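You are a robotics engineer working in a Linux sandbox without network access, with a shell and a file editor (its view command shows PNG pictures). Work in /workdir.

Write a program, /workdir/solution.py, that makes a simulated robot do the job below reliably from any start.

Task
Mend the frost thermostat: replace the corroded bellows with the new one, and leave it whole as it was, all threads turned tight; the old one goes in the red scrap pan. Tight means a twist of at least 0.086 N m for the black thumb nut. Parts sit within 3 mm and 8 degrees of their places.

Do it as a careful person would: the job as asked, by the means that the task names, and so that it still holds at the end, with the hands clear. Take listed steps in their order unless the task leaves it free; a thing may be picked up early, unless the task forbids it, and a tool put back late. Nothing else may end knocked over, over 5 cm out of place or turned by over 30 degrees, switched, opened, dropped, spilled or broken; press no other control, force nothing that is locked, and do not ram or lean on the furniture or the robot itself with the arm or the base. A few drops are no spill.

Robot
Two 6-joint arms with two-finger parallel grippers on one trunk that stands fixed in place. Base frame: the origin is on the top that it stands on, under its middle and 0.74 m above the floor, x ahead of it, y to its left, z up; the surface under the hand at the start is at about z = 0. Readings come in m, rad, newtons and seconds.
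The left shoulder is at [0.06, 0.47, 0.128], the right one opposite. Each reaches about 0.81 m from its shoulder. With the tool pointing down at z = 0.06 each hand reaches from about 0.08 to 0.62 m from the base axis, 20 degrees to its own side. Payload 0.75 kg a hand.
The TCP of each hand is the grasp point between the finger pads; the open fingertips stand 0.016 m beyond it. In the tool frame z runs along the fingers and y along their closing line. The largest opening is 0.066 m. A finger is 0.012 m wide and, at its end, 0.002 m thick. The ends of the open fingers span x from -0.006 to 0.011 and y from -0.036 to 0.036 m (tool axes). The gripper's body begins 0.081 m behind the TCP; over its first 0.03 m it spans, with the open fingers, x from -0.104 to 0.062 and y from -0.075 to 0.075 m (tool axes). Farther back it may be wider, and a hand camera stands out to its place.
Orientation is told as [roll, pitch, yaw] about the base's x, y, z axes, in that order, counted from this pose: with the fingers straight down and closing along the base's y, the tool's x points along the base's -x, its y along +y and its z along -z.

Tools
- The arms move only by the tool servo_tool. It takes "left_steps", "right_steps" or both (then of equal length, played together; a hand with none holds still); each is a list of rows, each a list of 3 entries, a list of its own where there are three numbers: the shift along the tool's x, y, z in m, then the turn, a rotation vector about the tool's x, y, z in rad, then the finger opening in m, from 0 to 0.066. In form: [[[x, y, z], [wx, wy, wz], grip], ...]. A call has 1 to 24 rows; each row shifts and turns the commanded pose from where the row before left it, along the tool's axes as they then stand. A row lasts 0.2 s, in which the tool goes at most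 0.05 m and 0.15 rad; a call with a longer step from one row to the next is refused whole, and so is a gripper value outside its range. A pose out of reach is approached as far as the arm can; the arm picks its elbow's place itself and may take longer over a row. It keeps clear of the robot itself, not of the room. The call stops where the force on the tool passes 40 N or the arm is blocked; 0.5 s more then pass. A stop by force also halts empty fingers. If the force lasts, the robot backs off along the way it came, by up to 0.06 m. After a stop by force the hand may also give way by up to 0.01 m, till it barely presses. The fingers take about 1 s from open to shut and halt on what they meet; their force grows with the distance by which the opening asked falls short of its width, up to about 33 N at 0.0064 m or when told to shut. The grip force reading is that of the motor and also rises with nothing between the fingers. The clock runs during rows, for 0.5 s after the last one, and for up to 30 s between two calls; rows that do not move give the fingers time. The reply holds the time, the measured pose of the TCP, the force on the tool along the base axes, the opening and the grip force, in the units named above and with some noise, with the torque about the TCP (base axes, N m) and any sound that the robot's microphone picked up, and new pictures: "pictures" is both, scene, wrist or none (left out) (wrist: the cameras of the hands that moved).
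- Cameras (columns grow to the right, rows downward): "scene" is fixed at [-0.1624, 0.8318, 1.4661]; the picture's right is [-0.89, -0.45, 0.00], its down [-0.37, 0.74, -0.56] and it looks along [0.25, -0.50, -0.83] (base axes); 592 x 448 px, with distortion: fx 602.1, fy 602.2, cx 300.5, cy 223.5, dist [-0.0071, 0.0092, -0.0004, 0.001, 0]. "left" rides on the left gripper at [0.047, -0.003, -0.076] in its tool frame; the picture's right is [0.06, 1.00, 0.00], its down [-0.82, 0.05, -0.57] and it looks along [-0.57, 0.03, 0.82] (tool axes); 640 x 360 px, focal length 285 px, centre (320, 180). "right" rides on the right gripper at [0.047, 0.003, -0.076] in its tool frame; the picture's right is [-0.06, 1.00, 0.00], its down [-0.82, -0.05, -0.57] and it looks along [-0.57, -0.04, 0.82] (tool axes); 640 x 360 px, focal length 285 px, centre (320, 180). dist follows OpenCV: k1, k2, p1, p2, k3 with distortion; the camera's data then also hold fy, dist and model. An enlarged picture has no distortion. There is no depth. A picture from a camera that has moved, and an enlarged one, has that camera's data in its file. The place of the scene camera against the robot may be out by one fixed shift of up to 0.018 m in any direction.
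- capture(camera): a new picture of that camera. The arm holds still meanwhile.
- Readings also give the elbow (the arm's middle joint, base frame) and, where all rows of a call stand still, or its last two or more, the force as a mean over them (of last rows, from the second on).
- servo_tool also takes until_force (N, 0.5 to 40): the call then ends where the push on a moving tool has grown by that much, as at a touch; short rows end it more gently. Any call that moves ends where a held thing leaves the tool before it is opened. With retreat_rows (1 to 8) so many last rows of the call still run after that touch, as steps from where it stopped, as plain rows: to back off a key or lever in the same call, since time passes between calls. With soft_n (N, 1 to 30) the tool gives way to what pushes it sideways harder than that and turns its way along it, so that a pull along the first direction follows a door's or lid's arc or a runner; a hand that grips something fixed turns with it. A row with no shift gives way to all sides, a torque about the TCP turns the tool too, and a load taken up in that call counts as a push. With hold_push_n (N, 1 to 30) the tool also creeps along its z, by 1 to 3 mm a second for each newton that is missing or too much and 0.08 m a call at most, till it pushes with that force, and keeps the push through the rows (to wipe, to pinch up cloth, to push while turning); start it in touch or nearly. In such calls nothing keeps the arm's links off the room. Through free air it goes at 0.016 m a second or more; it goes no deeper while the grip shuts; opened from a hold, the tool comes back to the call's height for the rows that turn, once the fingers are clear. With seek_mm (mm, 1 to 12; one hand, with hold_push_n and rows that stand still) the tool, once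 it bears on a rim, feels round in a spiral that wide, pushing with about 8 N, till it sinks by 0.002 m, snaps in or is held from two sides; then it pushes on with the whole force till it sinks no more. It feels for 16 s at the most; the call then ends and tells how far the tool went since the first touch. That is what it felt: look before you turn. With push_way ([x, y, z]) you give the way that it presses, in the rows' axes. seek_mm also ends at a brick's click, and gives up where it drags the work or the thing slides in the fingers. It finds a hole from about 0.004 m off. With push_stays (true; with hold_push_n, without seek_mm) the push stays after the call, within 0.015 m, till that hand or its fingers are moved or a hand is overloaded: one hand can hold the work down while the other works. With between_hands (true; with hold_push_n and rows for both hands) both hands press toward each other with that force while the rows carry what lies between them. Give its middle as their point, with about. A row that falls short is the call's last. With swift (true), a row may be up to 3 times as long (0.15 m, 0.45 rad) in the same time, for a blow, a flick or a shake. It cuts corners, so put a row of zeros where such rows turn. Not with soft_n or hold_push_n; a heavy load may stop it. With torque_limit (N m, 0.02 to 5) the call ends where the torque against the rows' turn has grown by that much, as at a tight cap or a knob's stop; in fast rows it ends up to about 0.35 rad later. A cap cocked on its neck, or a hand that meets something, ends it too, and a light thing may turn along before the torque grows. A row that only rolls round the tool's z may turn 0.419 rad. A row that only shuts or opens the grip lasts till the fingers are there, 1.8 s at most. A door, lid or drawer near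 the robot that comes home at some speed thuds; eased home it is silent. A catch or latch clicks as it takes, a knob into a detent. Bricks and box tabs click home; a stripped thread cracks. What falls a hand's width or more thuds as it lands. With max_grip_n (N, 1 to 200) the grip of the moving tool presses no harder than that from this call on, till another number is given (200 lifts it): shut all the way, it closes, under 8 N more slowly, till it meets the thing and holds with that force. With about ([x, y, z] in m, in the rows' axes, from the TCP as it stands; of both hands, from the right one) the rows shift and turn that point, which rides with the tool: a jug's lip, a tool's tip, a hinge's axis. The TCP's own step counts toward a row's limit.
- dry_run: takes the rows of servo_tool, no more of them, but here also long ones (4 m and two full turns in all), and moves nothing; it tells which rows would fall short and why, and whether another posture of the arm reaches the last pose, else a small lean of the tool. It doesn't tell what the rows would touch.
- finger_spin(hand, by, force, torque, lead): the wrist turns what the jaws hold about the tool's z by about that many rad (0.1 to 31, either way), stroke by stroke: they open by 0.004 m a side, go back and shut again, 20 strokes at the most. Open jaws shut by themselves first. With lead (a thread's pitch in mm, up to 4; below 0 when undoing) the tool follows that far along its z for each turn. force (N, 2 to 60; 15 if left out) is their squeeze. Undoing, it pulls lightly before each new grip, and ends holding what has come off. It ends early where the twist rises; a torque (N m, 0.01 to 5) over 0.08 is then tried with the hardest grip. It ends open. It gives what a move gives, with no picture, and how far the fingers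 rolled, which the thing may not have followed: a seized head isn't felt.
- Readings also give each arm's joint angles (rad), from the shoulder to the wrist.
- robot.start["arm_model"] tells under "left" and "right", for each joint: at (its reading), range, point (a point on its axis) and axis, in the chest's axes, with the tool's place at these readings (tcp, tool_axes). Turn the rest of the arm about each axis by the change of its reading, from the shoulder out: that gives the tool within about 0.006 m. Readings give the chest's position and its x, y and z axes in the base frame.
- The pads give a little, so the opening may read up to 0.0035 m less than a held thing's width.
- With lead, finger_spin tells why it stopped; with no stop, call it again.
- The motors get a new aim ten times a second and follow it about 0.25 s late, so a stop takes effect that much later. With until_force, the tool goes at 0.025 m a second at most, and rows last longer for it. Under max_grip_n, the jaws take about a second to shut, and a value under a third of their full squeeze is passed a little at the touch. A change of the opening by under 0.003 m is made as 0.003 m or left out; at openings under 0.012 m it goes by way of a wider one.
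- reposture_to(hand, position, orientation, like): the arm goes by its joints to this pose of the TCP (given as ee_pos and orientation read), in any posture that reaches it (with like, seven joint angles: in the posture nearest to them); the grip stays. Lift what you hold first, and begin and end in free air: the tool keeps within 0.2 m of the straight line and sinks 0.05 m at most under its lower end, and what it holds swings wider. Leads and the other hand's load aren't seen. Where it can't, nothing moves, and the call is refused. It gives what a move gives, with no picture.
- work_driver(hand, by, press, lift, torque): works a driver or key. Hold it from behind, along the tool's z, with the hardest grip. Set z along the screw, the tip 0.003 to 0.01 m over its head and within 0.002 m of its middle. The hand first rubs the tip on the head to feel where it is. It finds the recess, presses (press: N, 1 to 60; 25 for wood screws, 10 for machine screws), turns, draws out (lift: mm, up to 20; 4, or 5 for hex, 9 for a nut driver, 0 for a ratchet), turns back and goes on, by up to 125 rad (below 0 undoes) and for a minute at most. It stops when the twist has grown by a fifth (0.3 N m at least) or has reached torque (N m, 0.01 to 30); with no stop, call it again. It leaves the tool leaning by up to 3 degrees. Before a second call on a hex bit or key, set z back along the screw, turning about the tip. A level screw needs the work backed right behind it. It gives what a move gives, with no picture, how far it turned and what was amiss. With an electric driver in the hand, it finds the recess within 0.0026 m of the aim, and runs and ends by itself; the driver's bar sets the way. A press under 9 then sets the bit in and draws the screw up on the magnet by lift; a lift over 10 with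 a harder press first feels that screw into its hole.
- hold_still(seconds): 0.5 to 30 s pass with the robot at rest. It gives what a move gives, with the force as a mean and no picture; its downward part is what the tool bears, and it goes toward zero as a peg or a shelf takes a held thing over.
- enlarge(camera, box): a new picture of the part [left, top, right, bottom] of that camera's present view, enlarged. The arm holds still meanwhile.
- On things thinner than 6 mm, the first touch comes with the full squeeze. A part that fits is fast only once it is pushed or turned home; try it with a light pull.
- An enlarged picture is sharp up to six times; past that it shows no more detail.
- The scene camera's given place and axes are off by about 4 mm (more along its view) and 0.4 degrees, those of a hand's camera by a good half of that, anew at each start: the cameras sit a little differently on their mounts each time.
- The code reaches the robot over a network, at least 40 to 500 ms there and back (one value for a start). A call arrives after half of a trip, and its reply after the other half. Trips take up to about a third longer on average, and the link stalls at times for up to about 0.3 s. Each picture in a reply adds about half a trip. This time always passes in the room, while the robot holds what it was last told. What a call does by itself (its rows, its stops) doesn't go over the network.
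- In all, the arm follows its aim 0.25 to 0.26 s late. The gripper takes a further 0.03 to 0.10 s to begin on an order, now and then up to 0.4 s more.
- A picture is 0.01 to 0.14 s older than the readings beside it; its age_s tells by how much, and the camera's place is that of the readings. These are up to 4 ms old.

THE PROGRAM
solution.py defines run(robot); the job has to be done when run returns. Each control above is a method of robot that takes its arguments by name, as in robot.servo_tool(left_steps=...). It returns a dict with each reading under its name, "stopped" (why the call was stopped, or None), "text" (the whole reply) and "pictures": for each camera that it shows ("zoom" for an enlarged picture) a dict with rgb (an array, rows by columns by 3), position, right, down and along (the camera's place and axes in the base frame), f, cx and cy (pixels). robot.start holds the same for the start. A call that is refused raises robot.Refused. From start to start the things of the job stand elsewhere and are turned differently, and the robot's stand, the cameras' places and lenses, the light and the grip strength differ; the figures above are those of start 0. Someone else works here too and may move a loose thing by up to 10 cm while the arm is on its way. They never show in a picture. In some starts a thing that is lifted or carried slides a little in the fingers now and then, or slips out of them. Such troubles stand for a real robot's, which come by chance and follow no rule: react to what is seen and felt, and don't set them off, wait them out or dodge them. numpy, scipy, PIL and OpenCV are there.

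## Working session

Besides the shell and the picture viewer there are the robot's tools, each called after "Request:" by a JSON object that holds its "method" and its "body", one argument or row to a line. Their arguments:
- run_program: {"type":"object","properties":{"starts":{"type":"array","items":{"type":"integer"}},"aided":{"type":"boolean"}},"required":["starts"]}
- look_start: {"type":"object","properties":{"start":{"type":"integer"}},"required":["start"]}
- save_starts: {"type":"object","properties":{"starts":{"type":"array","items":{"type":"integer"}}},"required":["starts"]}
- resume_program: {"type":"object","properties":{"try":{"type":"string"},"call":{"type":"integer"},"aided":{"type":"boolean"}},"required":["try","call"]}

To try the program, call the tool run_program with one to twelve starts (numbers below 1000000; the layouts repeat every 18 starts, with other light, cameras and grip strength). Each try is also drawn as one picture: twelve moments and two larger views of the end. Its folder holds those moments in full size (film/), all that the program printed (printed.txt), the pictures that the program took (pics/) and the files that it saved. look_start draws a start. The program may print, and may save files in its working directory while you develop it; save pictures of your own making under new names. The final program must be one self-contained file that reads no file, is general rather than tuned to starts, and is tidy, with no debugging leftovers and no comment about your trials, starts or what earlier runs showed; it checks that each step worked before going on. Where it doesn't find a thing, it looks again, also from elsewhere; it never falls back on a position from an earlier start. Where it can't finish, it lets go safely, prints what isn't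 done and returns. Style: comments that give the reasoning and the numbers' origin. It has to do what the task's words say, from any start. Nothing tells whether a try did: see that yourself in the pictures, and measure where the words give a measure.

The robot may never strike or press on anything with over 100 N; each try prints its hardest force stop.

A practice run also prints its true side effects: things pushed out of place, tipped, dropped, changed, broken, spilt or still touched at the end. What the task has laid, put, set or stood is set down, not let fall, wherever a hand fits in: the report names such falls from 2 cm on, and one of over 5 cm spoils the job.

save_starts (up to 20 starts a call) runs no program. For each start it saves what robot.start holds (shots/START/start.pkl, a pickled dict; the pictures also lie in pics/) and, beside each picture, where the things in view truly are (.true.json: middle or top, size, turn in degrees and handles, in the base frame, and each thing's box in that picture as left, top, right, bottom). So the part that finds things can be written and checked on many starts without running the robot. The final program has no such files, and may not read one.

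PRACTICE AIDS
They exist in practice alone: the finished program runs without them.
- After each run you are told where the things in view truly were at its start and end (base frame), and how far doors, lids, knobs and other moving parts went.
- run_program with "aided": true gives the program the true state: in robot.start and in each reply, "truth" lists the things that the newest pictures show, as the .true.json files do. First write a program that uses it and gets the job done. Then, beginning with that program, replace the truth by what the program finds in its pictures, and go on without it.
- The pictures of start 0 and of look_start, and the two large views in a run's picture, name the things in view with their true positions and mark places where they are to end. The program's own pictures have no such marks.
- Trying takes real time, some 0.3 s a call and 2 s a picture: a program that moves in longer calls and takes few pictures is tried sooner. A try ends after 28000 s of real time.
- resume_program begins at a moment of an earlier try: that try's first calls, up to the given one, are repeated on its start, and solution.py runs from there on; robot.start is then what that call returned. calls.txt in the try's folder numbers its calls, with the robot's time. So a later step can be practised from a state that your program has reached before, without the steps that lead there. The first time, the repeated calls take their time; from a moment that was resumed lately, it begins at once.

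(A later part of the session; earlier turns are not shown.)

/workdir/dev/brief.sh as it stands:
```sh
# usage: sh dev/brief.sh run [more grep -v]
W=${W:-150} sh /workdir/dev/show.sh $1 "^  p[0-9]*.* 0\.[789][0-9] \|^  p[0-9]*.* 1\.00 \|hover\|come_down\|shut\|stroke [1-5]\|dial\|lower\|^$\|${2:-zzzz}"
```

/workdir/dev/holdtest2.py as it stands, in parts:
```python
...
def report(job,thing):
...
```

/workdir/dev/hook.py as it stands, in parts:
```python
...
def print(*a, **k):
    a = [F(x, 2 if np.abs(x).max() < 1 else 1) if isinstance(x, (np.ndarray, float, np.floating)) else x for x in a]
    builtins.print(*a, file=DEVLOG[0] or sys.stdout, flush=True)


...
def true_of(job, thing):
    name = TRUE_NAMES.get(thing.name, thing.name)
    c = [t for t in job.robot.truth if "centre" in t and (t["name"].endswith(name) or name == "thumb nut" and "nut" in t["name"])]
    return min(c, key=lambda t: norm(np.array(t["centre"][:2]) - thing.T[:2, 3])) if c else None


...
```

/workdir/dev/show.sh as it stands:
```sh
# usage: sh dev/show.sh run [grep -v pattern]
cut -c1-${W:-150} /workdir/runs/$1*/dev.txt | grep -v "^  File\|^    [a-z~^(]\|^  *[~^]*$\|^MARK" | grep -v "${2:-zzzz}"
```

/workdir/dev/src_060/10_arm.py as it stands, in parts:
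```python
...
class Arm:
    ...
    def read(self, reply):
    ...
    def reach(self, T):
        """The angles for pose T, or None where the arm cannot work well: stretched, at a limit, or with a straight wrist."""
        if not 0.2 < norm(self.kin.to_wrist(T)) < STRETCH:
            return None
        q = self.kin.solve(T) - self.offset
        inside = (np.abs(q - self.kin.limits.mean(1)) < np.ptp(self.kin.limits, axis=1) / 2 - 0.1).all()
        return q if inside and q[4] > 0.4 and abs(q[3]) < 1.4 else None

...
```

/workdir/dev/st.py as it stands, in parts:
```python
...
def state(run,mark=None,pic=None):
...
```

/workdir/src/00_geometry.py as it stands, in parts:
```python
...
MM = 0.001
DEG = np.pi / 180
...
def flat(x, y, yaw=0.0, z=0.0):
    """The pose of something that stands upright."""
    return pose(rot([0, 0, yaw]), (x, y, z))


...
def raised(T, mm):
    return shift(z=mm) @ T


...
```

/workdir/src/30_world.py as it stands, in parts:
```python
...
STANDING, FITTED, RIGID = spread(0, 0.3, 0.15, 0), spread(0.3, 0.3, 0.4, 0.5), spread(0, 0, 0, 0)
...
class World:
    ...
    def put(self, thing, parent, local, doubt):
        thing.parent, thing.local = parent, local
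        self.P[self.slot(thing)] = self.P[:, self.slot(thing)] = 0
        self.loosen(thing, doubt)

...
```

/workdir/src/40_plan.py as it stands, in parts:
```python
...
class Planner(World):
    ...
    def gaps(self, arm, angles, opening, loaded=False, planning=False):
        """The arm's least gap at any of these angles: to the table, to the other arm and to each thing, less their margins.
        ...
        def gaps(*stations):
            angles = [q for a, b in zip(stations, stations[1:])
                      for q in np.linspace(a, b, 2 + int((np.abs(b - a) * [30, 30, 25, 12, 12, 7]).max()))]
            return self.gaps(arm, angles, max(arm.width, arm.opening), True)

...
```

```bash
cd /workdir && sed -n 1,260p src/60_job.py
```

```text
# ---------------------------------------------------------------- the job

TURN = 2 * np.pi
FLAT = TURN / 8          # the nut grips like an octagon, whose corners lie along the plate when it is tight
# The widths are what the fingers read on each part. The hollow bellows is held lightly, the rest with the full squeeze.
BELLOWS_GRIPS = [Grip(36.8, 7, 45, 15, middle=13), Grip(12.5, 9, 30, 15, (0, 180), (0,)).by_faces(12.5)]
BRIDGE_GRIPS = [Grip(23.2, 8.5, 35, 200, (90, 270), (0, 12, 24, -12), middle=15.5),
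                Grip(7, -2, 30, 200, (0, 180), (0, 20, -20), (24, -24)).by_faces(4, (0, 180))]
NUT_GRIPS = [Grip(14.2, 3, 30, 200, range(0, 360, 45), (0,), pad=0, middle=4.8), Grip(8.7, -2, 25, 200, (0, 180), (0,)).by_faces(5)]
COVER_GRIPS = [Grip(55.3, 25, 62, 200, (0, 180), (0, 15, 30, 45, -15, -30), (6, -6, 18, -18, 30, 42))]
KNOB_GRIPS = [Grip(31, 5, 30, 200, tilts=(0, 12, 24, 36, 46, -12, -24), middle=11), Grip(18, 2, 35, 200, (0, 180), (0,)).by_faces(9.5)]
SPINDLE_GRIP = Grip(4.6, 28.3, 25, 200, tilts=(0, 15, 30, 45, -15, -30))


class Job(Worker):
    def __init__(self, robot):
        on_its_side, upside_down = [(0, 90, 0)], [(0, 180, 0)]
        self.plate = Thing("thermostat", PLATE, look_alike=180)
        self.old, self.new = (Thing(name, solids, BELLOWS_GRIPS, clear=42, is_round=True, home=shift(AXIS, 0, 11), topples=topples)
                              for name, solids, topples in (("corroded bellows", OLD_BELLOWS, on_its_side),
                                                            ("new bellows", NEW_BELLOWS, on_its_side + upside_down)))
        self.bridge = Thing("bridge", BRIDGE, BRIDGE_GRIPS, clear=24, look_alike=180, home=shift(AXIS, 0, 33), topples=[(90, 0, 0), (109, 0, 0)])
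        self.nuts = [Thing("thumb nut", NUT, NUT_GRIPS, clear=16, is_round=True, home=shift(x, 0, 41) @ flat(0, 0, FLAT / 2), topples=on_its_side)
                     for x in STUDS]
        self.cover = Thing("cover", COVER, COVER_GRIPS, clear=66, look_alike=180, home=shift(0, 0, 10))
        self.knob = Thing("knob", KNOB, KNOB_GRIPS, clear=20, is_round=True, home=shift(AXIS, 0, 58), topples=[(0, 111, 0)] + upside_down)
        self.tray, self.pan = Thing("spares tray", SPARES_TRAY, margin=4, look_alike=90), Thing("scrap pan", SCRAP_PAN, margin=4, look_alike=90)
        self.leaflet, card = Thing("leaflet", PROP, margin=15), Thing("card", CARD, margin=15)
        foot, post = Thing("post's foot", POST_FOOT, margin=10), Thing("post", POST, margin=10)
        parts = [self.old, self.bridge, self.cover, self.knob, *self.nuts]
        super().__init__(robot, [self.plate, *parts, self.new, self.tray, self.pan, self.leaflet, card, foot, post])
        for part in parts:
            self.put(part, self.plate, part.home, FITTED)
        self.put(card, self.leaflet, CARD_PLACE, RIGID)
        self.put(foot, None, np.eye(4), RIGID)
        self.put(post, foot, POST_PLACE, RIGID)
        foot.loose = False
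        self.turns_up = {nut: 0.0 for nut in self.nuts}      # from tight
        self.snapped = []                                    # the push fits that have been pressed home again
        self.origin = self.bench = None                      # where the thermostat belongs, and where it is worked on
        self.dial = Dial()

    # ---- finding the things

    def survey(self):
        for arm in self.arms:
            # Back along its own length the arm meets nothing, wherever the things stand.
            arm.stride(np.r_[arm.q[0], arm.rest[1:5], arm.q[5]], arm.rest, speed=0.15)
        wanted, scene, evidence = (self.plate, self.tray, self.pan), self.picture(self.scene), 0
        for station in range(len(self.arms[0].lookouts)):
            for arm in self.arms if station else ():
                arm.stride(arm.lookouts[station])
            pictures = [scene] + [self.picture(arm.camera) for arm in self.arms]
            for thing in wanted:
                if thing.local is not None or self.locate(thing, pictures[station > 0:], np.array([0.15, 0]), 0.55):
                    for picture in pictures[station > 0:]:
                        self.observe(picture, self.family(thing), 0.72)
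            evidence = self.find_leaflet(pictures, evidence)
            if all(thing.local is not None for thing in wanted):
                break
        for thing in wanted:
            if thing.local is None and not self.search(thing, np.array([0.2, 0]), (0.35,)):
                raise Trouble("the %s is not to be found" % thing.name)

    def find_leaflet(self, pictures, evidence):
        def faces_robot(places):
            return np.cos(np.arctan2(places[:, 1], places[:, 0] - 0.1) - places[:, 2] - np.pi / 2) > 0.6

        fit, T = self.candidates(self.leaflet, pictures, np.array([0.15, 0]), 0.7, allowed=faces_robot)[0]
        if fit > max(evidence, 0.4):
            self.put(self.leaflet, None, T, STANDING + spread(15, 0, 0, 3))
            for picture in pictures:
                self.observe(picture, self.family(self.leaflet))
        return max(fit, evidence)

    def inspect(self):
        """See the things from close by. Views from unlike sides show how each camera and each joint is off."""
        for arm in self.arms:
            self.retire(arm.other)
            seen = []

            def novelty(T):
                return min((norm(gap(S, T)[3:]) + 3 * norm((S - T)[:3, 2]) for S in seen), default=0)

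            for _ in range(3):
                views = self.viewpoints(arm, apply(self.plate.T, [0, 0, 0.05]), 0.19)
                if views:
                    seen.append(min(views, key=lambda view: view[0] - novelty(view[1]))[1])
                    self.travel(arm, arm.reach(seen[-1]), OPEN)
                    self.look(arm, self.plate)
        self.origin = self.bench = self.plate.T
        arm = self.bring_camera(self.tray.T[:3, 3], 0.24)
        if arm:
            self.look(arm, self.tray)
        if not self.search(self.new, self.tray.T[:2, 3], (0.08, 0.2)):
            raise Trouble("the %s is not to be found" % self.new.name)

    def look(self, arm, thing):
        """Any look that has the knob in it also serves to learn its setting, or later to read it."""
        picture, knob = super().look(arm, thing), self.knob
        if knob.parent is thing.root is self.plate and not self.snapped:
            self.dial.learn(picture, knob, self.things)
        elif knob.parent is arm or knob.parent is None and thing is knob:
            knob.local = knob.local @ flat(0, 0, self.dial.read(picture, knob, self.things))
        return picture

    def is_home(self, part):
        """A nut cannot lie that near its stud without being on it, if only on the tip."""
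        off = inv(self.plate.T @ part.home) @ part.T
        aside, up, tilt = (6, 11, 20) if part in self.nuts else (2.5, 3.5, 5)
        return (norm(off[:2, 3]) < aside * MM and -3 * MM < off[2, 3] < up * MM and tilt_of(off) < tilt * DEG
                and (part.is_round or abs(yaw_of(off)) < 5 * DEG))

    def fit_on(self, part):
        """From now on the part rides with the plate, turned as it is."""
        turn = yaw_of(inv(self.plate.T @ part.home) @ part.T) * part.is_round
        height = np.clip(self.turns_up.get(part, 0), 0, THREAD) * PITCH
        self.put(part, self.plate, part.home @ flat(0, 0, turn, height), FITTED)

    def find_again(self, thing):
        before, was_on = thing.T, thing.parent is self.plate
        found = super().find_again(thing)
        self.dial.reach = 180 if thing is self.knob else self.dial.reach
        if found and thing is self.plate and self.origin is not None:
            # The hands can only have swung it about a stud. If neither has stayed, someone has given it a new place.
            if min(norm(((thing.T - before) @ nut.home)[:2, 3]) for nut in self.nuts) > 25 * MM:
                self.origin, self.bench = (thing.T @ inv(before) @ T for T in (self.origin, self.bench))
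        elif found and thing.home is not None and self.is_home(thing):
            if thing in self.nuts and not was_on:
                self.turns_up[thing] = THREAD
            self.fit_on(thing)
        return found

    # ---- moving the whole thermostat

    def supposing(self, T, cost):
        """What cost() would be with the thermostat standing at T."""
        before, self.plate.local = self.plate.local, T
        try:
            return cost() if self.room_at(self.plate, T) > 5 * MM else np.inf
        finally:
            self.plate.local = before

    def slide(self, goal):
        """Slide the thermostat to a goal by its cover. Tells if a hand could do that."""
        grip = self.cover.grip
        ways = [(cost + self.supposing(goal, lambda: self.strain(arm, self.cover.T @ G, grip.opening, grip.rise)), arm, G)
                for cost, arm, G in self.holds(self.cover, grip)]
        cost, arm, G = min(ways, key=lambda way: way[0], default=(np.inf, None, None))
        if cost == np.inf:
            return False
        self.reach_round(arm, self.cover, G, grip)
        self.shut_on(arm, self.cover, grip)
        start, step = arm.T, gap(arm.T, goal @ inv(self.plate.T) @ arm.T)
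        held = inv(start) @ self.plate.T
        arm.stride(*[arm.angles_for(raised(moved(start, part * step), mm)) for part, mm in ((0.3, 1), (0.7, 1), (1, -1))], speed=0.03, free=False)
        self.plate.local = arm.T @ held
        self.stand(self.plate, spread(3, 0, 0, 2))
        self.leave(arm)
        self.look(arm, self.plate)
        return True

    def put_back(self):
        """Turning the nuts drags the thermostat along a little; more than a little is undone."""
        for _ in range(3):
            off = inv(self.origin) @ self.plate.T
            if norm(off[:2, 3]) < 20 * MM and abs(yaw_of(off)) < 12 * DEG:
                return
            step = gap(self.plate.T, self.origin)
            if not any(self.slide(moved(self.plate.T, part * step)) for part in (1, 0.6, 0.3)):
                raise Trouble("the %s cannot be moved back" % self.plate.name)

    # ---- pulling off the push fits

    def hold_cover_and(self, thing, grip, pull):
        """One hand on the cover and the other on a part above it. Returns the arms in that order."""
        def plan():
            return self.two_holds(self.cover, thing, grip, pull, 5 * MM * min(self.tries, 3))

        cost, first, H, G = plan()
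        if cost > 12:
            # It stands too cramped for two hands. Close by there may be more room.
            places = [flat(*(self.origin[:2, 3] + rot([0, 0, turn * FLAT])[:2, 0] * 35 * MM), yaw_of(self.origin)) for turn in range(8)]
            better, place = min(((self.supposing(T, lambda: plan()[0]), T) for T in places), key=lambda way: way[0])
            if better < cost - 3 and self.slide(place):
                self.bench = place
                cost, first, H, G = plan()
        if cost == np.inf:
            raise Trouble("two hands cannot get at the %s" % self.plate.name)
        for arm, part, hold, its_grip in ((first, self.cover, H, self.cover.grip), (first.other, thing, G, grip)):
            self.reach_round(arm, part, hold, its_grip)
            self.shut_on(arm, part, its_grip)
        return first, first.other

    def pull_off(self, arm, thing):
        """The thermostat stands loose, so the other hand presses down a little harder than this one pulls."""
        holder = arm.other
        self.take(arm, thing)
        angles, holder_angles, start, arm.heard, holder.heard = arm.q, holder.q, (arm.T - holder.T)[2, 3], "", ""
        for force in range(6, 31, 4):        # friction adds some 7 N to the reading, and at 40 N the robot stops
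            stopped = holder.push([0, 0, -min(force + 4, 25)], holder_angles) or arm.push([0, 0, force], angles)
            print("   pull", force, arm.force, holder.force, ((arm.T - holder.T)[2, 3] - start) / MM, arm.width, holder.width)  # DEV
            free = "pop" in arm.heard + holder.heard or (arm.T - holder.T)[2, 3] - start > 2.5 * MM
            if free or stopped:
                break
        arm.push([0, 0, 0])
        holder.push([0, 0, 0])
        if not free:
            self.fit_on(thing)
            raise Trouble("the %s does not come off" % thing.name)

    def take_off_knob(self):
        if self.knob.parent is self.plate:
            holder, arm = self.hold_cover_and(self.knob, self.knob.grip, -18)
            self.pull_off(arm, self.knob)
            self.rise(arm, self.knob.clear)
            self.lay_aside(self.knob)
            self.retire(arm)
            self.leave(holder)
        self.lay_aside(self.knob)

    def take_off_cover(self):
        if self.cover.parent is self.plate:
            arm, holder = self.hold_cover_and(self.bridge, SPINDLE_GRIP, 18)
            self.pull_off(arm, self.cover)
            self.leave(holder)
            self.retire(holder)
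            self.rise(arm, self.cover.clear - self.above(self.cover))
        self.lay_aside(self.cover)

    def lay_aside(self, thing):
        """Bring a part to the bare table, from its place or from wherever it has fallen."""
        if thing.parent not in self.arms and (thing in self.lost or self.room_at(thing, flat(*thing.T[:2, 3], yaw_of(thing.T))) < 3 * MM):
            self.pick(thing)
        if thing.parent in self.arms:
            self.park(thing.parent, thing.T[:2, 3])

    # ---- threads

    def strokes(self, nut):
        """The arm that can best turn a nut, and between which angles of its last joint."""
        ways = []
        for arm in self.arms:
            cost, G = min(((self.strain(arm, nut.T @ G, nut.grip.opening, nut.grip.rise), G) for _, G in nut.grip.poses), key=lambda way: way[0])
            low, high = self.roll_range(arm, nut.T @ G, nut.grip.opening)
            ways.append((cost + 6 / max(high - low - FLAT / 2, 1e-9), arm, low, high))
        cost, arm, low, high = min(ways, key=lambda way: way[0])
        if cost > 20:
            raise Trouble("there is no room to turn the %s" % nut.name)
        return arm, low, high

    def grip_nut(self, arm, nut, start, end):
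        """Shut the fingers on two flats of a nut, for a stroke of the last joint from about start towards end."""
        holds = [(arm.kin.roll_sign * q[5], G) for _, G in nut.grip.poses for q in [arm.reach(nut.T @ G)] if q is not None]
        holds = sorted((hold for hold in holds if -0.02 < (hold[0] - start) / (end - start) < 1), key=lambda hold: abs(hold[0] - start))
        if not holds:
            raise Trouble("no hand can get at the %s" % nut.name)
        roll, G = holds[0]
```

```bash
cd /workdir && sed -n 261,520p src/60_job.py
```

```text
        if arm.opening > 0:
            self.hover(arm, nut, holds[:5][-1][1], nut.grip)     # a look from the other side shows where the hand's own axis is
            self.reach_round(arm, nut, G, nut.grip)
        else:
            # The press has slid the fingertips down to the bridge. They must not sink beside it when they open.
            arm.push([0, 0, 2])
            arm.opening = 25 * MM
            arm.nudge(nut.T @ flat(0, 0, yaw_of(inv(nut.T) @ arm.T) + np.pi) @ nut.grip.poses[0][1])
            arm.roll(roll - arm.roll_angle, 0.4)
            self.look(arm, nut)
            arm.settle(nut.T @ G, 0.5, 4)
        self.shut_on(arm, nut, nut.grip)

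    def twist(self, arm, nut, angle, press, **options):
        """One stroke, clockwise if positive. Tells if it was stopped by the torque.

        The press keeps the thermostat from turning along. Under it the hand strays, so it aims back to where the work began.
        """
        before, strayed = (arm.roll_angle, yaw_of(self.plate.T)), ((self.plate.T - self.bench) @ nut.home)[:3, 3] * [1, 1, 0]
        back = -strayed * min(0.6, 2.5 * MM / (norm(strayed) + 1e-9)) * (0.3 < self.turns_up[nut] < THREAD - 1)
        arm.push([0, 0, -press], arm.angles_for(pose(None, back) @ arm.T))
        stopped = arm.roll(angle, **options)
        self.turns_up[nut] -= (arm.roll_angle - before[0]) / TURN
        self.fit_on(nut)
        self.loosen(self.plate, spread(1.5, 0, 0, 6 if stopped else 2))
        self.look(arm, nut)
        self.turns_up[nut] -= wrap(yaw_of(self.plate.T) - before[1]) / TURN
        nut.local = nut.local @ flat(0, 0, yaw_of(inv(nut.T) @ arm.T) + np.pi)
        print("   stroke %.2f" % self.turns_up[nut], arm.force, arm.torque, (inv(nut.T) @ arm.T)[:3, 3] / MM, "%.4f" % arm.width, "strayed", strayed[:2] / MM, wrap(yaw_of(self.plate.T) - before[1]) / DEG)  # DEV
        return bool(stopped)

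    def comes_away(self, arm, part):
        """Lift a part a little and see whether the thermostat stays behind. If not, lower it again."""
        arm.push([0, 0, 0])
        start, place, standing = arm.T, part.local, self.plate.T
        self.take(arm, part)
        for height in (12, 26):
            arm.settle(raised(start, height), 1.5, 3, free=False)
            self.check_hold(arm)
            # The picture is fitted from both guesses: that the thermostat hangs from the hand, and that it stands.
            picture, fits = self.picture(arm.camera), []
            for T, doubt in ((arm.T @ inv(start) @ standing, spread(2, 1, 2, 2)), (standing, STANDING + spread(1.5, 0, 0, 1.5))):
                self.put(self.plate, None, T, doubt)
                fits.append(self.fit(picture, self.family(self.plate)).share)
            print("   lift %.2f %.2f" % tuple(fits), (arm.T - start)[2, 3] / MM)  # DEV
            if abs(fits[1] - fits[0]) > 0.2 and max(fits) > 0.7:
                break
        if fits[1] > max(fits[0] - 0.1, 0.55):
            return True
        self.put(part, self.plate, place, FITTED)
        self.loosen(self.plate, spread(2, 0, 0, 3))
        arm.settle(start, 1, 3, free=False)
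        return False

    def unscrew(self, nut):
        if nut.parent is self.plate:
            self.turn_off(nut, *self.strokes(nut))
        with suppress(Hidden):       # a nut that has rolled under the bridge must wait till that is off
            self.lay_aside(nut)

    def turn_off(self, nut, arm, low, high):
        stuck = int(not 0.1 < self.turns_up[nut] < THREAD - 0.3)
        for _ in range(40):
            if stuck and self.turns_up[nut] > THREAD - 0.3:
                # A nut that has been let go on the stud's tip catches again, and has to be turned on before it turns off.
                self.grip_nut(arm, nut, low, high)
                self.turns_up[nut], stuck = THREAD, 0
                self.twist(arm, nut, min(high - arm.roll_angle, np.pi), 6, torque_limit=0.12)
            self.grip_nut(arm, nut, high, low)
            before, stroke = self.turns_up[nut], arm.roll_angle - low
            to_go = (THREAD - before) * TURN
            if stuck:
                stroke = min(stroke, FLAT)
                stopped = self.twist(arm, nut, -stroke, min(10 + 5 * stuck, 25))
            else:
                # So the thread is made to end in the middle of a stroke.
                stroke = to_go - stroke / 2 if 0.7 * stroke < to_go < 1.3 * stroke else min(stroke, max(to_go, 0) + np.pi)
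                stopped = self.twist(arm, nut, -stroke, 6, torque_limit=0.15)
            stuck = stuck + 1 if stopped or (self.turns_up[nut] - before) * TURN < 0.5 * stroke - 5 * DEG else 0
            if self.turns_up[nut] > THREAD - 0.3 * bool(stuck) and self.comes_away(arm, nut):
                return
            if stuck > 4:
                break
        raise Trouble("the %s does not come off" % nut.name)

    def screw_on(self, nut):
        if nut.parent is not self.plate:
            self.insert(nut, 8)
            self.turns_up[nut] = THREAD
            self.fit_on(nut)
        arm, low, high = self.strokes(nut)
        sticks = stops = 0
        for _ in range(50):
            if arm.opening > 0 or arm.roll_angle > high - (FLAT if stops == 0 else FLAT / 3):
                self.grip_nut(arm, nut, low, high)
            if self.turns_up[nut] > 0.45:
                sticks += self.twist(arm, nut, min(high - arm.roll_angle, (self.turns_up[nut] - 0.35) * TURN), 6, torque_limit=0.12)
            else:
                # A stop comes a quarter second late, hence the slow rows. Two stops running at well over 0.086 N m: it is tight.
                stopped = self.twist(arm, nut, min(high - arm.roll_angle, 39 * DEG), 12, step=1.8 * DEG, torque_limit=0.14)
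                stops = stops + 1 if stopped else 0
            if stops == 2:
                self.leave(arm)
                self.look(arm, nut)
                return
            if sticks == 3:                      # it is cocked on the thread: off with it, and anew
                self.turn_off(nut, arm, low, high)
                break
            if self.turns_up[nut] < -0.6:        # it should be down by now, if it has taken the thread at all
                if self.comes_away(arm, nut):
                    break
                self.turns_up[nut] = 0.45
        raise Trouble("the %s does not get tight" % nut.name)

    # ---- the bellows

    def scrap_old(self):
        while not (self.old.parent is None and (np.abs(inv(self.pan.T) @ self.old.T)[:3, 3] < [0.05, 0.05, 0.024]).all()):
            arm, goal = self.fetch(self.old, self.turns(self.old, self.pan.T @ shift(z=TRAY_FLOOR)))
            in_pan = inv(self.pan.T) @ goal
            self.travel(arm, arm.reach(raised(goal @ inv(self.old.local), 45)))
            self.look(arm, self.pan)
            self.set_down(arm, flat(*(self.pan.T @ in_pan)[:2, 3], yaw_of(goal), TRAY_FLOOR * MM), TRAY_FLOOR * MM)

    def clear_plate(self):
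        for part in [self.new] * (self.new.parent is not None) + self.nuts:
            self.lay_aside(part)

    # ---- putting it together

    def align(self, arm, thing, home):
        """Bring a part over its place on the plate, going by pictures that show both."""
        def target():
            return raised(self.plate.T @ home @ inv(thing.local), thing.clear)

        def edges_in_view(T):
            shapes = [(part.solids, inv(T @ arm.camera.local) @ part.T) for part in self.family(self.plate)]
            return sum(len(picture.edges(shapes + [(thing.solids, inv(arm.camera.local) @ thing.local)], i)[0]) for i in range(len(shapes)))

        # The part hides much of the plate, so look first from the side that shows most for the least way.
        self.retire(arm.other)
        picture, frame, views = self.look(arm, thing), flat(0, 0, yaw_of(target())), []
        for aside in [(0, 0), (-15, 0), (-30, 0), (40, 0), (0, 35), (0, -35), (0, 65), (0, -65)]:
            T = pose(None, (frame @ shift(*aside))[:3, 3]) @ target()
            if arm.reach(T) is not None and self.gaps(arm, [arm.reach(T)], arm.width, True).min() > 0:
                views.append((edges_in_view(T) / (1 + norm(aside) / 60), T))
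        self.travel(arm, arm.reach(max(views, key=lambda view: view[0], default=(0, target()))[1]))
        self.look(arm, self.plate)
        if norm(gap(arm.T, target())[:2]) > 8 * MM:
            self.travel(arm, arm.reach(target()))
        arm.settle(target(), 1.0, 3)
        self.look(arm, self.plate)

    def above(self, thing):
        """How many mm a part is above its place."""
        return (inv(self.plate.T) @ thing.T - thing.home)[2, 3] / MM

    def insert(self, thing, entry):
        """Start a part on its studs, seat or spindle, which it meets `entry` mm above its place. Returns the arm."""
        goal = self.plate.T @ thing.home
        arm, goal = self.fetch(thing, [goal] if thing is self.knob else self.turns(thing, goal))     # the knob keeps its setting
        home = inv(self.plate.T) @ goal
        self.align(arm, thing, home)
        for miss in range(9):
            # The holes leave about 1.3 mm of play. After a miss, try a little further out each time, all round.
            aside = flat(0, 0, 2.4 * miss) @ shift(0.2 * miss) @ flat(0, 0, -2.4 * miss)
            arm.come_down(raised(self.plate.T @ home @ aside @ inv(thing.local), entry + 3), 0.6)
            arm.go_on(self.above(thing) - entry + 6)
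            self.check_hold(arm)
            self.look(arm, self.plate)
            print("   insert", (inv(self.plate.T @ home) @ thing.T)[:3, 3] / MM, rotvec((inv(self.plate.T @ home) @ thing.T)[:3, :3]) / DEG, "F", arm.force)  # DEV
            if self.above(thing) < entry - 2:
                return arm
            self.rise(arm, 5)
        self.rise(arm, thing.clear - self.above(thing))
        self.park(arm, self.plate.T[:2, 3])
        raise Trouble("the %s does not go on" % thing.name)

    def seat(self, part, entry):
        """Set a part in its place, let go, and see that it has stayed there."""
        if part.parent is self.plate:
            return
        arm = self.insert(part, entry)
        arm.go_on(self.above(part) + 4)
        print("   seated", self.above(part), arm.force)  # DEV
        self.fit_on(part)
        self.leave(arm)
        self.loosen(part, spread(2, 2, 2, 2))
        share = self.fit(self.look(arm, part), [part], unseen=0.8).share
        print("   placed %.2f" % share, (inv(part.home) @ part.local)[:3, 3] / MM, rotvec((inv(part.home) @ part.local)[:3, :3]) / DEG)  # DEV
        if share < 0.45 or not self.is_home(part):
            self.put(part, None, part.T, STANDING)
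            raise self.miss(part)
        self.fit_on(part)

    def press_on(self, thing, entry):
        if thing.parent is self.plate and thing in self.snapped:
            return
        for arm in self.arms:
            arm.heard = ""
        if thing.parent is self.plate:
            arm = self.grasp(thing)
        else:
            arm = self.insert(thing, entry)
            arm.go_on(self.above(thing) + 2)
        angles = arm.q
        # The robot stops at a reading of 40 N, which friction lets it reach at about 32. More takes a brief, brisk push.
        for force in (6, 11, 16, 21, 26, 31, 45):
            if "snap" in arm.heard:
                break
            arm.push([0, 0, -force], angles, 0.02 if force < 40 else 0.1)
            print("   press", force, self.above(thing), arm.force, arm.heard)  # DEV
        self.fit_on(thing)
        # With no snap heard it is taken and pressed once more, and then tried with a light pull.
        if "snap" not in arm.heard and (self.tries == 0 or self.comes_away(arm, thing)):
            raise Trouble("the %s does not snap home" % thing.name)
        self.snapped.append(thing)
        self.leave(arm)
        self.look(arm, thing)

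    def steps(self):
        return [("find the things", self.survey), ("see them from close by", self.inspect),
                ("take off the knob", self.take_off_knob), ("take off the cover", self.take_off_cover),
                ("undo one nut", lambda: self.unscrew(self.nuts[0])), ("undo the other nut", lambda: self.unscrew(self.nuts[1])),
                ("take off the bridge", lambda: self.lay_aside(self.bridge)), ("put the old bellows in the pan", self.scrap_old),
                ("clear the plate", self.clear_plate), ("seat the new bellows", lambda: self.seat(self.new, 7)), ("put the bridge back", lambda: self.seat(self.bridge, 15)),
                ("screw on one nut", lambda: self.screw_on(self.nuts[0])), ("screw on the other nut", lambda: self.screw_on(self.nuts[1])),
                ("put the cover back", lambda: self.press_on(self.cover, 11)), ("put the knob back", lambda: self.press_on(self.knob, 8.7)),
                ("leave the thermostat where it stood", self.put_back)]


def run(robot):
    job = Job(robot)
    steps, setbacks = job.steps(), 0
    try:
        while steps:
            try:
                job.attempt(steps[0][1])
                steps.pop(0)
            except Hidden:
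                # A nut that falls on its way back may roll under the bridge, which then has to come off again.
                if setbacks == 2 or job.bridge.parent is not job.plate or not set(job.lost) & set(job.nuts):
                    raise
                steps, setbacks = job.steps()[4:], setbacks + 1
        print("The thermostat is mended.")
    except Trouble as trouble:
        print("Stopped because %s. Not done: %s." % (trouble, "; ".join(what for what, _ in steps)))
    try:
        job.attempt(job.stand_down)
    except Trouble as trouble:
        print("The hands are not clear, because %s." % trouble)
```

```bash
cd /workdir && cat dev/st.py dev/holdtest2.py dev/hook.py dev/mk.sh dev/kall.sh dev/stress.py dev/s1.py; cat /tmp/t.py; ls runs | tail -12
```

```text
# offline: job = state(run, mark or picture number)
import pickle,sys,glob
sys.path.insert(0,'/workdir/dev')
exec(''.join(open(f).read() for f in sorted(glob.glob('/workdir/src/*.py'))))
exec(open('/workdir/dev/hook.py').read().split('_picture, _observe')[0])
from drift import load
class R: Refused=Exception
def state(run,mark=None,pic=None):
    d=glob.glob('/workdir/runs/%s*'%run)[0]
    r=R();r.start=pickle.load(open(d+'/start.pkl','rb'));job=Job(r)
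    if pic is None: restore(job,pickle.load(open(d+'/state_%s.pkl'%mark,'rb')));return job
    e=[e for e in load(run) if e['number']==pic][0];restore(job,e['state'])
    data=dict(e['data']);data['rgb']=cv2.imdecode(data['rgb'],1)
    class Cam:
        def capture(s,camera): return dict(pictures={camera:data})
        def enlarge(s,camera,box): return dict(pictures={'zoom':data})
    r.capture=Cam().capture;r.enlarge=Cam().enlarge;r.truth=e['truth']
    cam=job.scene if e['camera']=='scene' else [a.camera for a in job.arms if a.name==e['camera']][0]
    return job,job.picture(cam)
exec(open('/workdir/dev/st.py').read())
def report(job,thing):
    for k,grip in enumerate(thing.grips+[g.narrow for g in thing.grips]):
        t0=time.time(); ways=job.holds(thing,grip); line='grip %d: %d ways %.1fs'%(k,len(ways),time.time()-t0)
        if ways:
            cost,arm,G=ways[0]; T=thing.T@G
            before=(thing.parent,thing.local,STANDING); q=arm.q; arm.q=arm.reach(T); arm.hold=grip; job.take(arm,thing); t0=time.time()
            try:
                goal=job.parking(arm,thing,thing.T[:2,3]); line+=' cost %.1f %s handtilt %.0f -> set at tilt %.0f, %.0f mm away, %.1fs'%(cost,arm.name,np.arccos(-T[2,2])/DEG,tilt_of(goal)/DEG,norm((goal-thing.T)[:2,3])/MM,time.time()-t0)
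            except Trouble as e: line+=' '+str(e)
            arm.q=q; job.put(thing,*before)
        print(line)
if __name__=='__main__':
  for name,n in (('bridge',42),('new',79),('nuts[0]',17)):
    job,p=state('060_start122',pic=n); thing=eval('job.'+name); t=true_of(job,thing)
    print(name,job.locate(thing,[p],np.array(t['centre'][:2]),0.1,True,False)); report(job,thing)


# ================================================================ DEV HOOKS
import pickle, time, sys, traceback
np.set_printoptions(precision=2, suppress=True, linewidth=200)
import builtins
DEVLOG = [None]


def print(*a, **k):
    a = [F(x, 2 if np.abs(x).max() < 1 else 1) if isinstance(x, (np.ndarray, float, np.floating)) else x for x in a]
    builtins.print(*a, file=DEVLOG[0] or sys.stdout, flush=True)


def F(v, n=1):
    return ",".join("%.*f" % (n, x) for x in np.ravel(v))


TRUE_NAMES = {"thermostat": "thermostat wall plate", "cover": "vented cover", "knob": "temperature knob", "bridge": "switch bridge"}


class Spy:
    def __init__(self, robot):
        self.robot, self.start, self.Refused, self.n, self.truth, self.t = robot, robot.start, robot.Refused, 0, [], 0

    def __getattr__(self, name):
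        def call(**kw):
            r = getattr(self.robot, name)(**kw)
            self.n += 1; self.reply = r
            self.t = r.get("t", self.t)
            if r.get("truth"): self.truth = r["truth"]
            if r.get("pictures"): self.last = r
            if r.get("stopped") or "heard" in r["text"] or name in ("reposture_to", "finger_spin") or "seek_mm" in kw:
                print("   [%d]" % self.n, name, r.get("stopped"), "|", " | ".join(l for l in r["text"].split("\n") if not l.startswith(("left", "right", "chest", "t:")))[:400])
            return r
        return call


def state_of(job):
    for arm in job.arms: arm.hold_of = next((i + 100 * k for i, t in enumerate(job.all_things) for k, g in enumerate(list(t.grips) + [g.narrow for g in t.grips]) if g is arm.hold), -1) if arm.hold else None
    ix = lambda n: None if n is None else job.nodes.index(n)
    return dict(P=job.P.copy(), nodes=[{k: getattr(n, k) for k in ("aim", "ease", "ease_doubt", "offset", "opening", "told_opening", "seen_at", "q", "width", "hold_of")} if n in job.arms
                                       else (ix(n.parent), n.local) for n in job.nodes], turns=[job.turns_up[n] for n in job.nuts],
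                more=dict(origin=job.origin, bench=job.bench, dial=dict(job.dial.__dict__), snapped=[ix(n) for n in job.snapped], lost=[ix(n) for n in job.lost]))


def restore(job, d):
    job.P = d["P"].copy(); job.turns_up = dict(zip(job.nuts, d.get("turns", (0, 0))))
    for n, s in zip(job.nodes, d["nodes"]):
        if n in job.arms:
            n.__dict__.update(s); i = s.get("hold_of"); n.told_opening = s.get("told_opening", n.opening)
            n.hold = None if i is None else SPINDLE_GRIP if i < 0 else (lambda gs: gs + [g.narrow for g in gs])(job.all_things[i % 100].grips)[i // 100]
        else: n.parent, n.local = None if s[0] is None else job.nodes[s[0]], s[1]
    m = d.get("more")
    if m:
        job.origin, job.bench = m["origin"], m["bench"]; job.dial.__dict__.update(m["dial"])
        job.snapped, job.lost = [job.nodes[i] for i in m["snapped"]], [job.nodes[i] for i in m["lost"]]
    else: job.origin = job.bench = job.plate.local


def mark(job, name):
    print("MARK", name, "call", job.robot.n, "t", job.robot.t)
    pickle.dump(dict(state_of(job), call=job.robot.n), open("state_%s.pkl" % name, "wb"))


def true_of(job, thing):
    name = TRUE_NAMES.get(thing.name, thing.name)
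    c = [t for t in job.robot.truth if "centre" in t and (t["name"].endswith(name) or name == "thumb nut" and "nut" in t["name"])]
    return min(c, key=lambda t: norm(np.array(t["centre"][:2]) - thing.T[:2, 3])) if c else None


def tl(job):
    print("   truth", [(t["name"].split()[-1], [round(c * 1000) for c in t["centre"]], t["yaw"], t.get("tilt")) for t in job.robot.truth if t["name"] not in ("leaflet", "scrap pan", "red scrap pan", "spares tray")])


_picture, _observe, _COUNT = World.picture, World.observe, [0]


def picture_(self, camera, zoom_on=None):
    p = _picture(self, camera, zoom_on)
    _COUNT[0] += 1
    p.number = _COUNT[0]
    p.canvas = cv2.resize(p.rgb, None, fx=1.5, fy=1.5, interpolation=cv2.INTER_CUBIC)[..., ::-1].copy()
    cv2.drawContours(p.canvas, cv2.findContours(cv2.resize(p.hidden, None, fx=1.5, fy=1.5), cv2.RETR_LIST, cv2.CHAIN_APPROX_SIMPLE)[0], -1, (255, 128, 0), 1)
    p.path = "v_%03d_%s.jpg" % (p.number, camera.name)
    cv2.imwrite(p.path, p.canvas)
    data = dict(list(self.robot.last["pictures"].values())[0]); data["rgb"] = cv2.imencode(".png", data["rgb"])[1]
    with open("log.pkl", "ab") as f:
        pickle.dump(dict(number=p.number, call=self.robot.n, camera=camera.name, data=data, state=state_of(self), truth=self.robot.truth, zoom=zoom_on is not None), f)
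    return p


def observe_(self, picture, group, need=0.6, unseen=0.3):
    before = inv(picture.camera.T) @ group[0].T
    picture.last = None
    result = _observe(self, picture, group, need, unseen); shares = [self.share]
    if need < 1 and picture.last is not None:
        thing, ok = group[0], shares[-1] >= need
        t = true_of(self, thing)
        d = inv(before) @ inv(picture.camera.T) @ thing.T
        e = "" if t is None else "e %s %.0f" % (F((thing.T[:3, 3] - np.r_[t["centre"][:2], t["foot_top_z"][0]]) * 1000, 0), wrap(yaw_of(thing.T) - t["yaw"] * DEG) / DEG)
        arm = picture.camera.parent
        if ok or need < 0.61:
            print("  p%d c%d %s %s%s %.2f n=%d d=%s %.1f %s" % (picture.number, self.robot.n, picture.camera.name[0], thing.name.split()[-1][:6], "" if ok else " FAIL", shares[-1], len(picture.last[1]),
                  F(d[:3, 3] * 1000), norm(rotvec(d[:3, :3])) / DEG, e))
            at = np.vstack([f[1] for f in picture.last[0]])
            for a, w in zip(at, picture.last[2]):
                cv2.circle(picture.canvas, tuple(int(v) for v in ((a + .5) * 1.5 - .5) * 16), 12, (0, 0, 255) if not ok else (255, 0, 255) if w > .45 else (0, 200, 255), -1, cv2.LINE_AA, 4)
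            cv2.imwrite(picture.path, picture.canvas)
    return result


World.picture, World.observe = picture_, observe_


def begin(robot, resume=None):
    spy = Spy(robot)
    if resume is None:
        return Job(spy)
    run_dir, name = resume
    d = pickle.load(open("/workdir/runs/%s/state_%s.pkl" % (run_dir, name), "rb"))
    spy.start = pickle.load(open("/workdir/runs/%s/start.pkl" % run_dir, "rb"))
    job = Job(spy)
    restore(job, d)
    spy.n = d["call"]
    r = spy.hold_still(seconds=0.5)
    for arm in job.arms: arm.read(r)
    return job


def run(robot):
    DEVLOG[0] = open("dev.txt", "w")
    job = begin(robot, RESUME)
    pickle.dump(job.robot.start, open("start.pkl", "wb"))
    t0 = time.time()
    steps = job.steps()
    try:
        for i, (what, step) in enumerate(steps):
            if FIRST <= i < LAST:
                mark(job, str(i)); print("STEP", i, what, "real %.0f" % (time.time() - t0))
                job.attempt(step)
        mark(job, str(min(LAST, len(steps))))
        if LAST >= len(steps): job.attempt(job.stand_down)
        extra(job)
    except Exception:
        print(traceback.format_exc()); builtins.print("EXC", traceback.format_exc().strip().split("\n")[-1])
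    print("END calls", job.robot.n, "pictures", _COUNT[0], "real %.0f" % (time.time() - t0))


RESUME, FIRST, LAST = None, 0, 99


def extra(job):
    pass
# usage: sh dev/mk.sh [extra file]   (dev build with hooks)
cd /workdir; cat src/*.py dev/hook.py $1 > solution.py; python3 -m py_compile solution.py
cd /workdir; export OMP_NUM_THREADS=1; (python3 dev/kin.py 0 1 2 3 4 5 6 7 8 > /tmp/k0.txt 2>&1 &  python3 dev/kin.py 9 10 11 12 13 14 15 16 17 > /tmp/k1.txt 2>&1; wait); cat /tmp/k0.txt /tmp/k1.txt | sed "s/ | /|/g" | cut -c1-${W:-420}


# ---- stress harness: emulated slip-outs at a random carried distance
import os, random
_start = int(os.getcwd().split("start")[-1]) if "start" in os.getcwd() else -1
_rng, ARMED, JOB = random.Random(globals().get("SEED", 0) * 1000 + _start), [None], [None]
_play = Arm.play


def truth_of(job, thing):
    job.robot.capture(camera="scene")
    t = true_of(job, thing)
    if t is None: return "not in scene truth"
    return "at %s on plate %s yaw %s tilt %s z %s" % (F(np.array(t["centre"]) * 1000, 0), F(apply(inv(job.plate.T), t["centre"]) * 1000, 0), t["yaw"], t.get("tilt"), t["foot_top_z"])


def play_(self, steps, aims, **options):
    job = JOB[0]
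    if ARMED[0] is not None and job.load(self) and self.opening == self.told_opening:
        for k, (move, turn) in enumerate(steps):
            ARMED[0] -= norm(move)
            if ARMED[0] < 0:
                ARMED[0], thing, w = None, job.load(self), min(self.width + 0.008, 0.066)
                steps, aims = steps + [STILL] * 2, aims + aims[-1:] * 2
                rows = [[np.asarray(m).tolist(), np.asarray(t).tolist(), 0.0 if i < k else w] for i, (m, t) in enumerate(steps[:k + 2])]
                reply = job.robot.servo_tool(**{self.name + "_steps": rows + [[[0, 0, 0], [0, 0, 0], 0.0]]})
                self.aim = aims[k + 1]; self.read(reply)
                print("   DROP", thing.name, "from", (inv(job.plate.T) @ thing.T)[:3, 3] / MM, "->", truth_of(job, thing))
                raise Trouble("something has slipped from the %s hand" % self.name)
    return _play(self, steps, aims, **options)


Arm.play = play_


def carry_in(job, thing):
    arm, goal = job.fetch(thing, job.turns(thing, job.plate.T @ thing.home))
    job.retire(arm.other)
    job.travel(arm, arm.reach(raised(goal @ inv(thing.local), thing.clear)))


def cycle(job, thing, count, limit=1200):
    JOB[0], t0 = job, time.time()
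    for i in range(count):
        for name, step in (("in", lambda: carry_in(job, thing)), ("out", lambda: job.lay_aside(thing))):
            t1 = time.time()
            if t1 - t0 > limit: break
            far = norm((job.plate.T @ thing.home - thing.T)[:2, 3])
            ARMED[0] = _rng.uniform(0.01, 0.13) if name == "out" else _rng.uniform(0.4, 1) * (far + thing.clear * MM + thing.home[2, 3])
            mark(job, "%s_%d%s" % (thing.name.split()[-1], i, name))
            job.attempt(step)
            print("CYCLE", thing.name, i, name, "tries", job.tries, "missed" if ARMED[0] is not None else "", "real %.0f" % (time.time() - t1))
    ARMED[0] = None
    job.attempt(lambda: job.lay_aside(thing))
RESUME, FIRST, LAST = ("059_start122", "6"), 6, 6
def extra(job):
    for prepare, thing, count in ((lambda: job.lay_aside(job.bridge), job.bridge, 5), (job.scrap_old, job.new, 5)):
        try:
            if prepare: job.attempt(prepare)
            cycle(job, thing, count, 500)
        except Trouble as trouble:
            ARMED[0] = None; print("CYCLE FAILED", thing.name, trouble); job.attempt(job.stand_down); job.lost = []
    job.robot.capture(camera="scene"); tl(job)
src=open('/workdir/dev/holdtest2.py').read().split("if __name__")[0]; exec(src)
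job,p=state('061_start122',pic=84); thing=job.new; t=true_of(job,thing)
print(job.locate(thing,[p],np.array(t['centre'][:2]),0.1,True,False)); report(job,thing)
names=['table','arm']+[t.name for t in job.things]
grip=thing.grip.narrow; out=[]
for arm in job.arms:
    for c,G in grip.steep:
        T=thing.T@G
        if T[2,2]<-0.65:
            a=[arm.reach(raised(T,45)),arm.reach(T)]
            if a[0] is not None and a[1] is not None:
                g=job.gaps(arm,a,grip.opening,planning=True); out.append((g.min()/MM,arm.name,names[g.argmin()],np.arccos(-T[2,2])/DEG))
print(len(out)); print(sorted(out)[::-1][:12])
for t in job.things: print(t.name,t.T[:3,3]/MM)
054_start101
054_start104
054_start13
055_start101
056_start1
057_start1
058_start1
059_start110
059_start119
059_start122
060_start122
061_start122
```

```bash
cd /workdir && W=200 sh dev/brief.sh 061_start122 "rank" | tail -30
```

```text
   TROUBLE something has slipped from the left hand
  p20 c388 l bridge FAIL 0.21 n=202 d=-0.0,-0.0,0.0 0.0 e -8,0,12 180
  p20 c388 l bridge FAIL 0.19 n=201 d=-0.0,-0.0,0.0 0.0 e -8,0,12 180
   TROUBLE the bridge is not where it was
CYCLE bridge 1 in tries 2  real 88
   DROP bridge from -12.9,6.3,66.1 -> at 283,65,51 on plate 9,-4,51 yaw 67.0 tilt 0 z [0.033, 0.068]
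   TROUBLE something has slipped from the left hand
CYCLE bridge 1 out tries 1  real 60
   DROP bridge from -32.2,8.3,65.3 -> at 316,180,12 on plate -111,-18,12 yaw -41.0 tilt 90 z [0.0, 0.024]
   TROUBLE something has slipped from the left hand
CYCLE bridge 2 in tries 1  real 135
   DROP bridge from -110.4,14.9,64.1 -> at 339,164,12 on plate -105,9,12 yaw 128.0 tilt 90 z [0.0, 0.024]
   TROUBLE something has slipped from the left hand
  p39 c469 l bridge FAIL 0.55 n=499 d=0.0,0.0,-0.0 0.0 e -8,-13,12 -1
  p48 c483 l bridge FAIL 0.11 n=389 d=0.0,0.0,-0.0 0.0 e -7,-14,12 -1
  p51 c488 l bridge 0.65 n=193 d=0.5,0.1,-0.7 0.1 e -9,-13,12 -1
CYCLE bridge 2 out tries 1  real 116
   DROP new bellows from 7.5,-70.7,58.7 -> at 78,240,32 on plate -74,-262,31 yaw -69.0 tilt 0 z [0.022, 0.043]
   TROUBLE something has slipped from the left hand
CYCLE new bellows 0 in tries 1  real 212
   DROP new bellows from 98.8,55.3,57.3 -> at 366,-24,11 on plate 55,107,11 yaw -161.0 tilt 180 z [0.0, 0.021]
   TROUBLE something has slipped from the right hand
CYCLE new bellows 0 out tries 1  real 22
   DROP new bellows from 67.9,95.7,78.6 -> at 371,-15,11 on plate 45,108,11 yaw -159.0 tilt 180 z [0.0, 0.021]
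   TROUBLE something has slipped from the right hand
   TROUBLE no hand can get at the new bellows
   TROUBLE no hand can get at the new bellows
CYCLE FAILED new bellows no hand can get at the new bellows
   truth [('plate', [286, 73, 25], -112.0, 0), ('bellows', [371, -15, 11], -159.0, 180), ('bridge', [341, 184, 18], 173.0, 0), ('nut', [395, 98, 5], -139.0, 0), ('nut', [238, -17, 5], -106.0, 0), ('co
END calls 615 pictures 84 real 960
```

```bash
cd /workdir && export OMP_NUM_THREADS=1 && cat > /tmp/t.py <<'E'
src=open('/workdir/dev/holdtest2.py').read().split("if __name__")[0]; exec(src)
job,p=state('061_start122',pic=84); thing=job.new; t=true_of(job,thing); print(t)
job.put(thing,None,flat(.371,-.015)@thing.rests[2],STANDING); job.lost=[]
report(job,thing)
names=['table','arm']+[t.name for t in job.things]
for grip in (thing.grip,thing.grip.narrow):
  out=[]
  for arm in job.arms:
    for c,G in grip.steep:
        T=thing.T@G
        if T[2,2]<-0.65:
            a=[arm.reach(raised(T,45)),arm.reach(T)]
            if a[0] is not None and a[1] is not None:
                g=job.gaps(arm,a,grip.opening,planning=True); out.append((round(g.min()/MM,1),arm.name,names[g.argmin()],round(np.arccos(-T[2,2])/DEG)))
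  print(len(out)); print(sorted(out)[::-1][:12])
for t in job.things: print(t.name,t.T[:3,3]/MM)
E
python3 /tmp/t.py; grep -n "rank" runs/061_start122/dev.txt | tail -8 | cut -c1-250
```

```text
{'name': 'new bellows', 'centre': [0.371, -0.015, 0.011], 'size': [0.038, 0.038, 0.021], 'yaw': -159.0, 'tilt': 180, 'foot_top_z': [0.0, 0.021]}
grip 0: 0 ways 0.8s
grip 1: 0 ways 0.0s
grip 2: 0 ways 2.3s
grip 3: 0 ways 0.0s
158
[(np.float64(-1.4), 'right', 'table', 11), (np.float64(-1.4), 'right', 'table', 11), (np.float64(-1.4), 'right', 'table', 11), (np.float64(-1.4), 'right', 'table', 11), (np.float64(-1.4), 'right', 'table', 11), (np.float64(-1.4), 'right', 'table', 11), (np.float64(-1.4), 'right', 'table', 11), (np.float64(-1.4), 'right', 'table', 11), (np.float64(-1.4), 'right', 'table', 11), (np.float64(-1.4), 'right', 'table', 11), (np.float64(-1.4), 'right', 'table', 11), (np.float64(-1.4), 'right', 'table', 11)]
476
[(np.float64(-0.1), 'right', 'table', 37), (np.float64(-0.1), 'right', 'table', 37), (np.float64(-0.1), 'left', 'table', 37), (np.float64(-0.1), 'left', 'table', 37), (np.float64(-0.2), 'right', 'table', 37), (np.float64(-0.2), 'right', 'table', 37), (np.float64(-0.2), 'right', 'knob', 37), (np.float64(-0.2), 'left', 'table', 37), (np.float64(-0.2), 'left', 'table', 37), (np.float64(-0.2), 'left', 'knob', 37), (np.float64(-0.7), 'right', 'table', 24), (np.float64(-0.7), 'right', 'table', 24)]
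thermostat 289.4,69.1,0.3
corroded bellows 145.4,-170.3,3.0
bridge 345.0,181.1,0.0
cover 215.5,116.8,0.5
knob 363.5,21.1,0.1
thumb nut 378.1,99.2,-0.2
thumb nut 241.0,-16.8,-0.3
new bellows 371.0,-15.0,20.8
spares tray 82.0,237.3,-0.0
scrap pan 143.7,-172.5,0.0
leaflet 507.6,184.8,-0.0
card 441.6,187.7,-0.0
post's foot 0.00,0.00,0.00
post 0.0,0.0,80.0
194:     rank new bellows 1.11 0.87 b0.17 t180 365,-29,21 | 1.07 0.85 b0.18 t0 364,-30,0 | 0.84 0.69 b0.14 t90 373,-25,19 8
195:     rank new bellows 1.42 0.96 b0.17 t180 366,-29,21 | 1.34 0.95 b0.18 t0 365,-29,-0 | 0.51 0.33 b0.13 t90 352,-41,19 4
205:     rank new bellows 0.90 0.79 b0.09 t180 372,-18,21 | 0.83 0.77 b0.06 t0 372,-22,-0 | 0.68 0.57 b0.11 t90 371,-37,19 82
206:     rank new bellows 0.90 0.79 b0.09 t180 371,-18,21 | 0.83 0.77 b0.06 t0 372,-22,-0 | 0.60 0.48 b0.11 t90 371,-37,19 8
207:     rank new bellows 1.07 0.90 b0.09 t180 371,-19,21 | 0.95 0.89 b0.06 t0 372,-22,-0 | 0.38 0.26 b0.12 t90 379,-14,19 8
210:     rank new bellows 0.82 0.71 b0.10 t180 372,-19,21 | 0.73 0.63 b0.10 t90 372,-37,19 | 0.66 0.56 b0.10 t90 381,-14,19 65
211:     rank new bellows 0.82 0.71 b0.10 t180 372,-18,21 | 0.69 0.59 b0.10 t90 378,-12,19 | 0.69 0.59 b0.10 t90 372,-37,19 8
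212:     rank new bellows 0.99 0.87 b0.10 t180 372,-19,21 | 0.50 0.40 b0.10 t90 378,-13,19 | 0.46 0.36 b0.10 t90 373,-37,19 6
```

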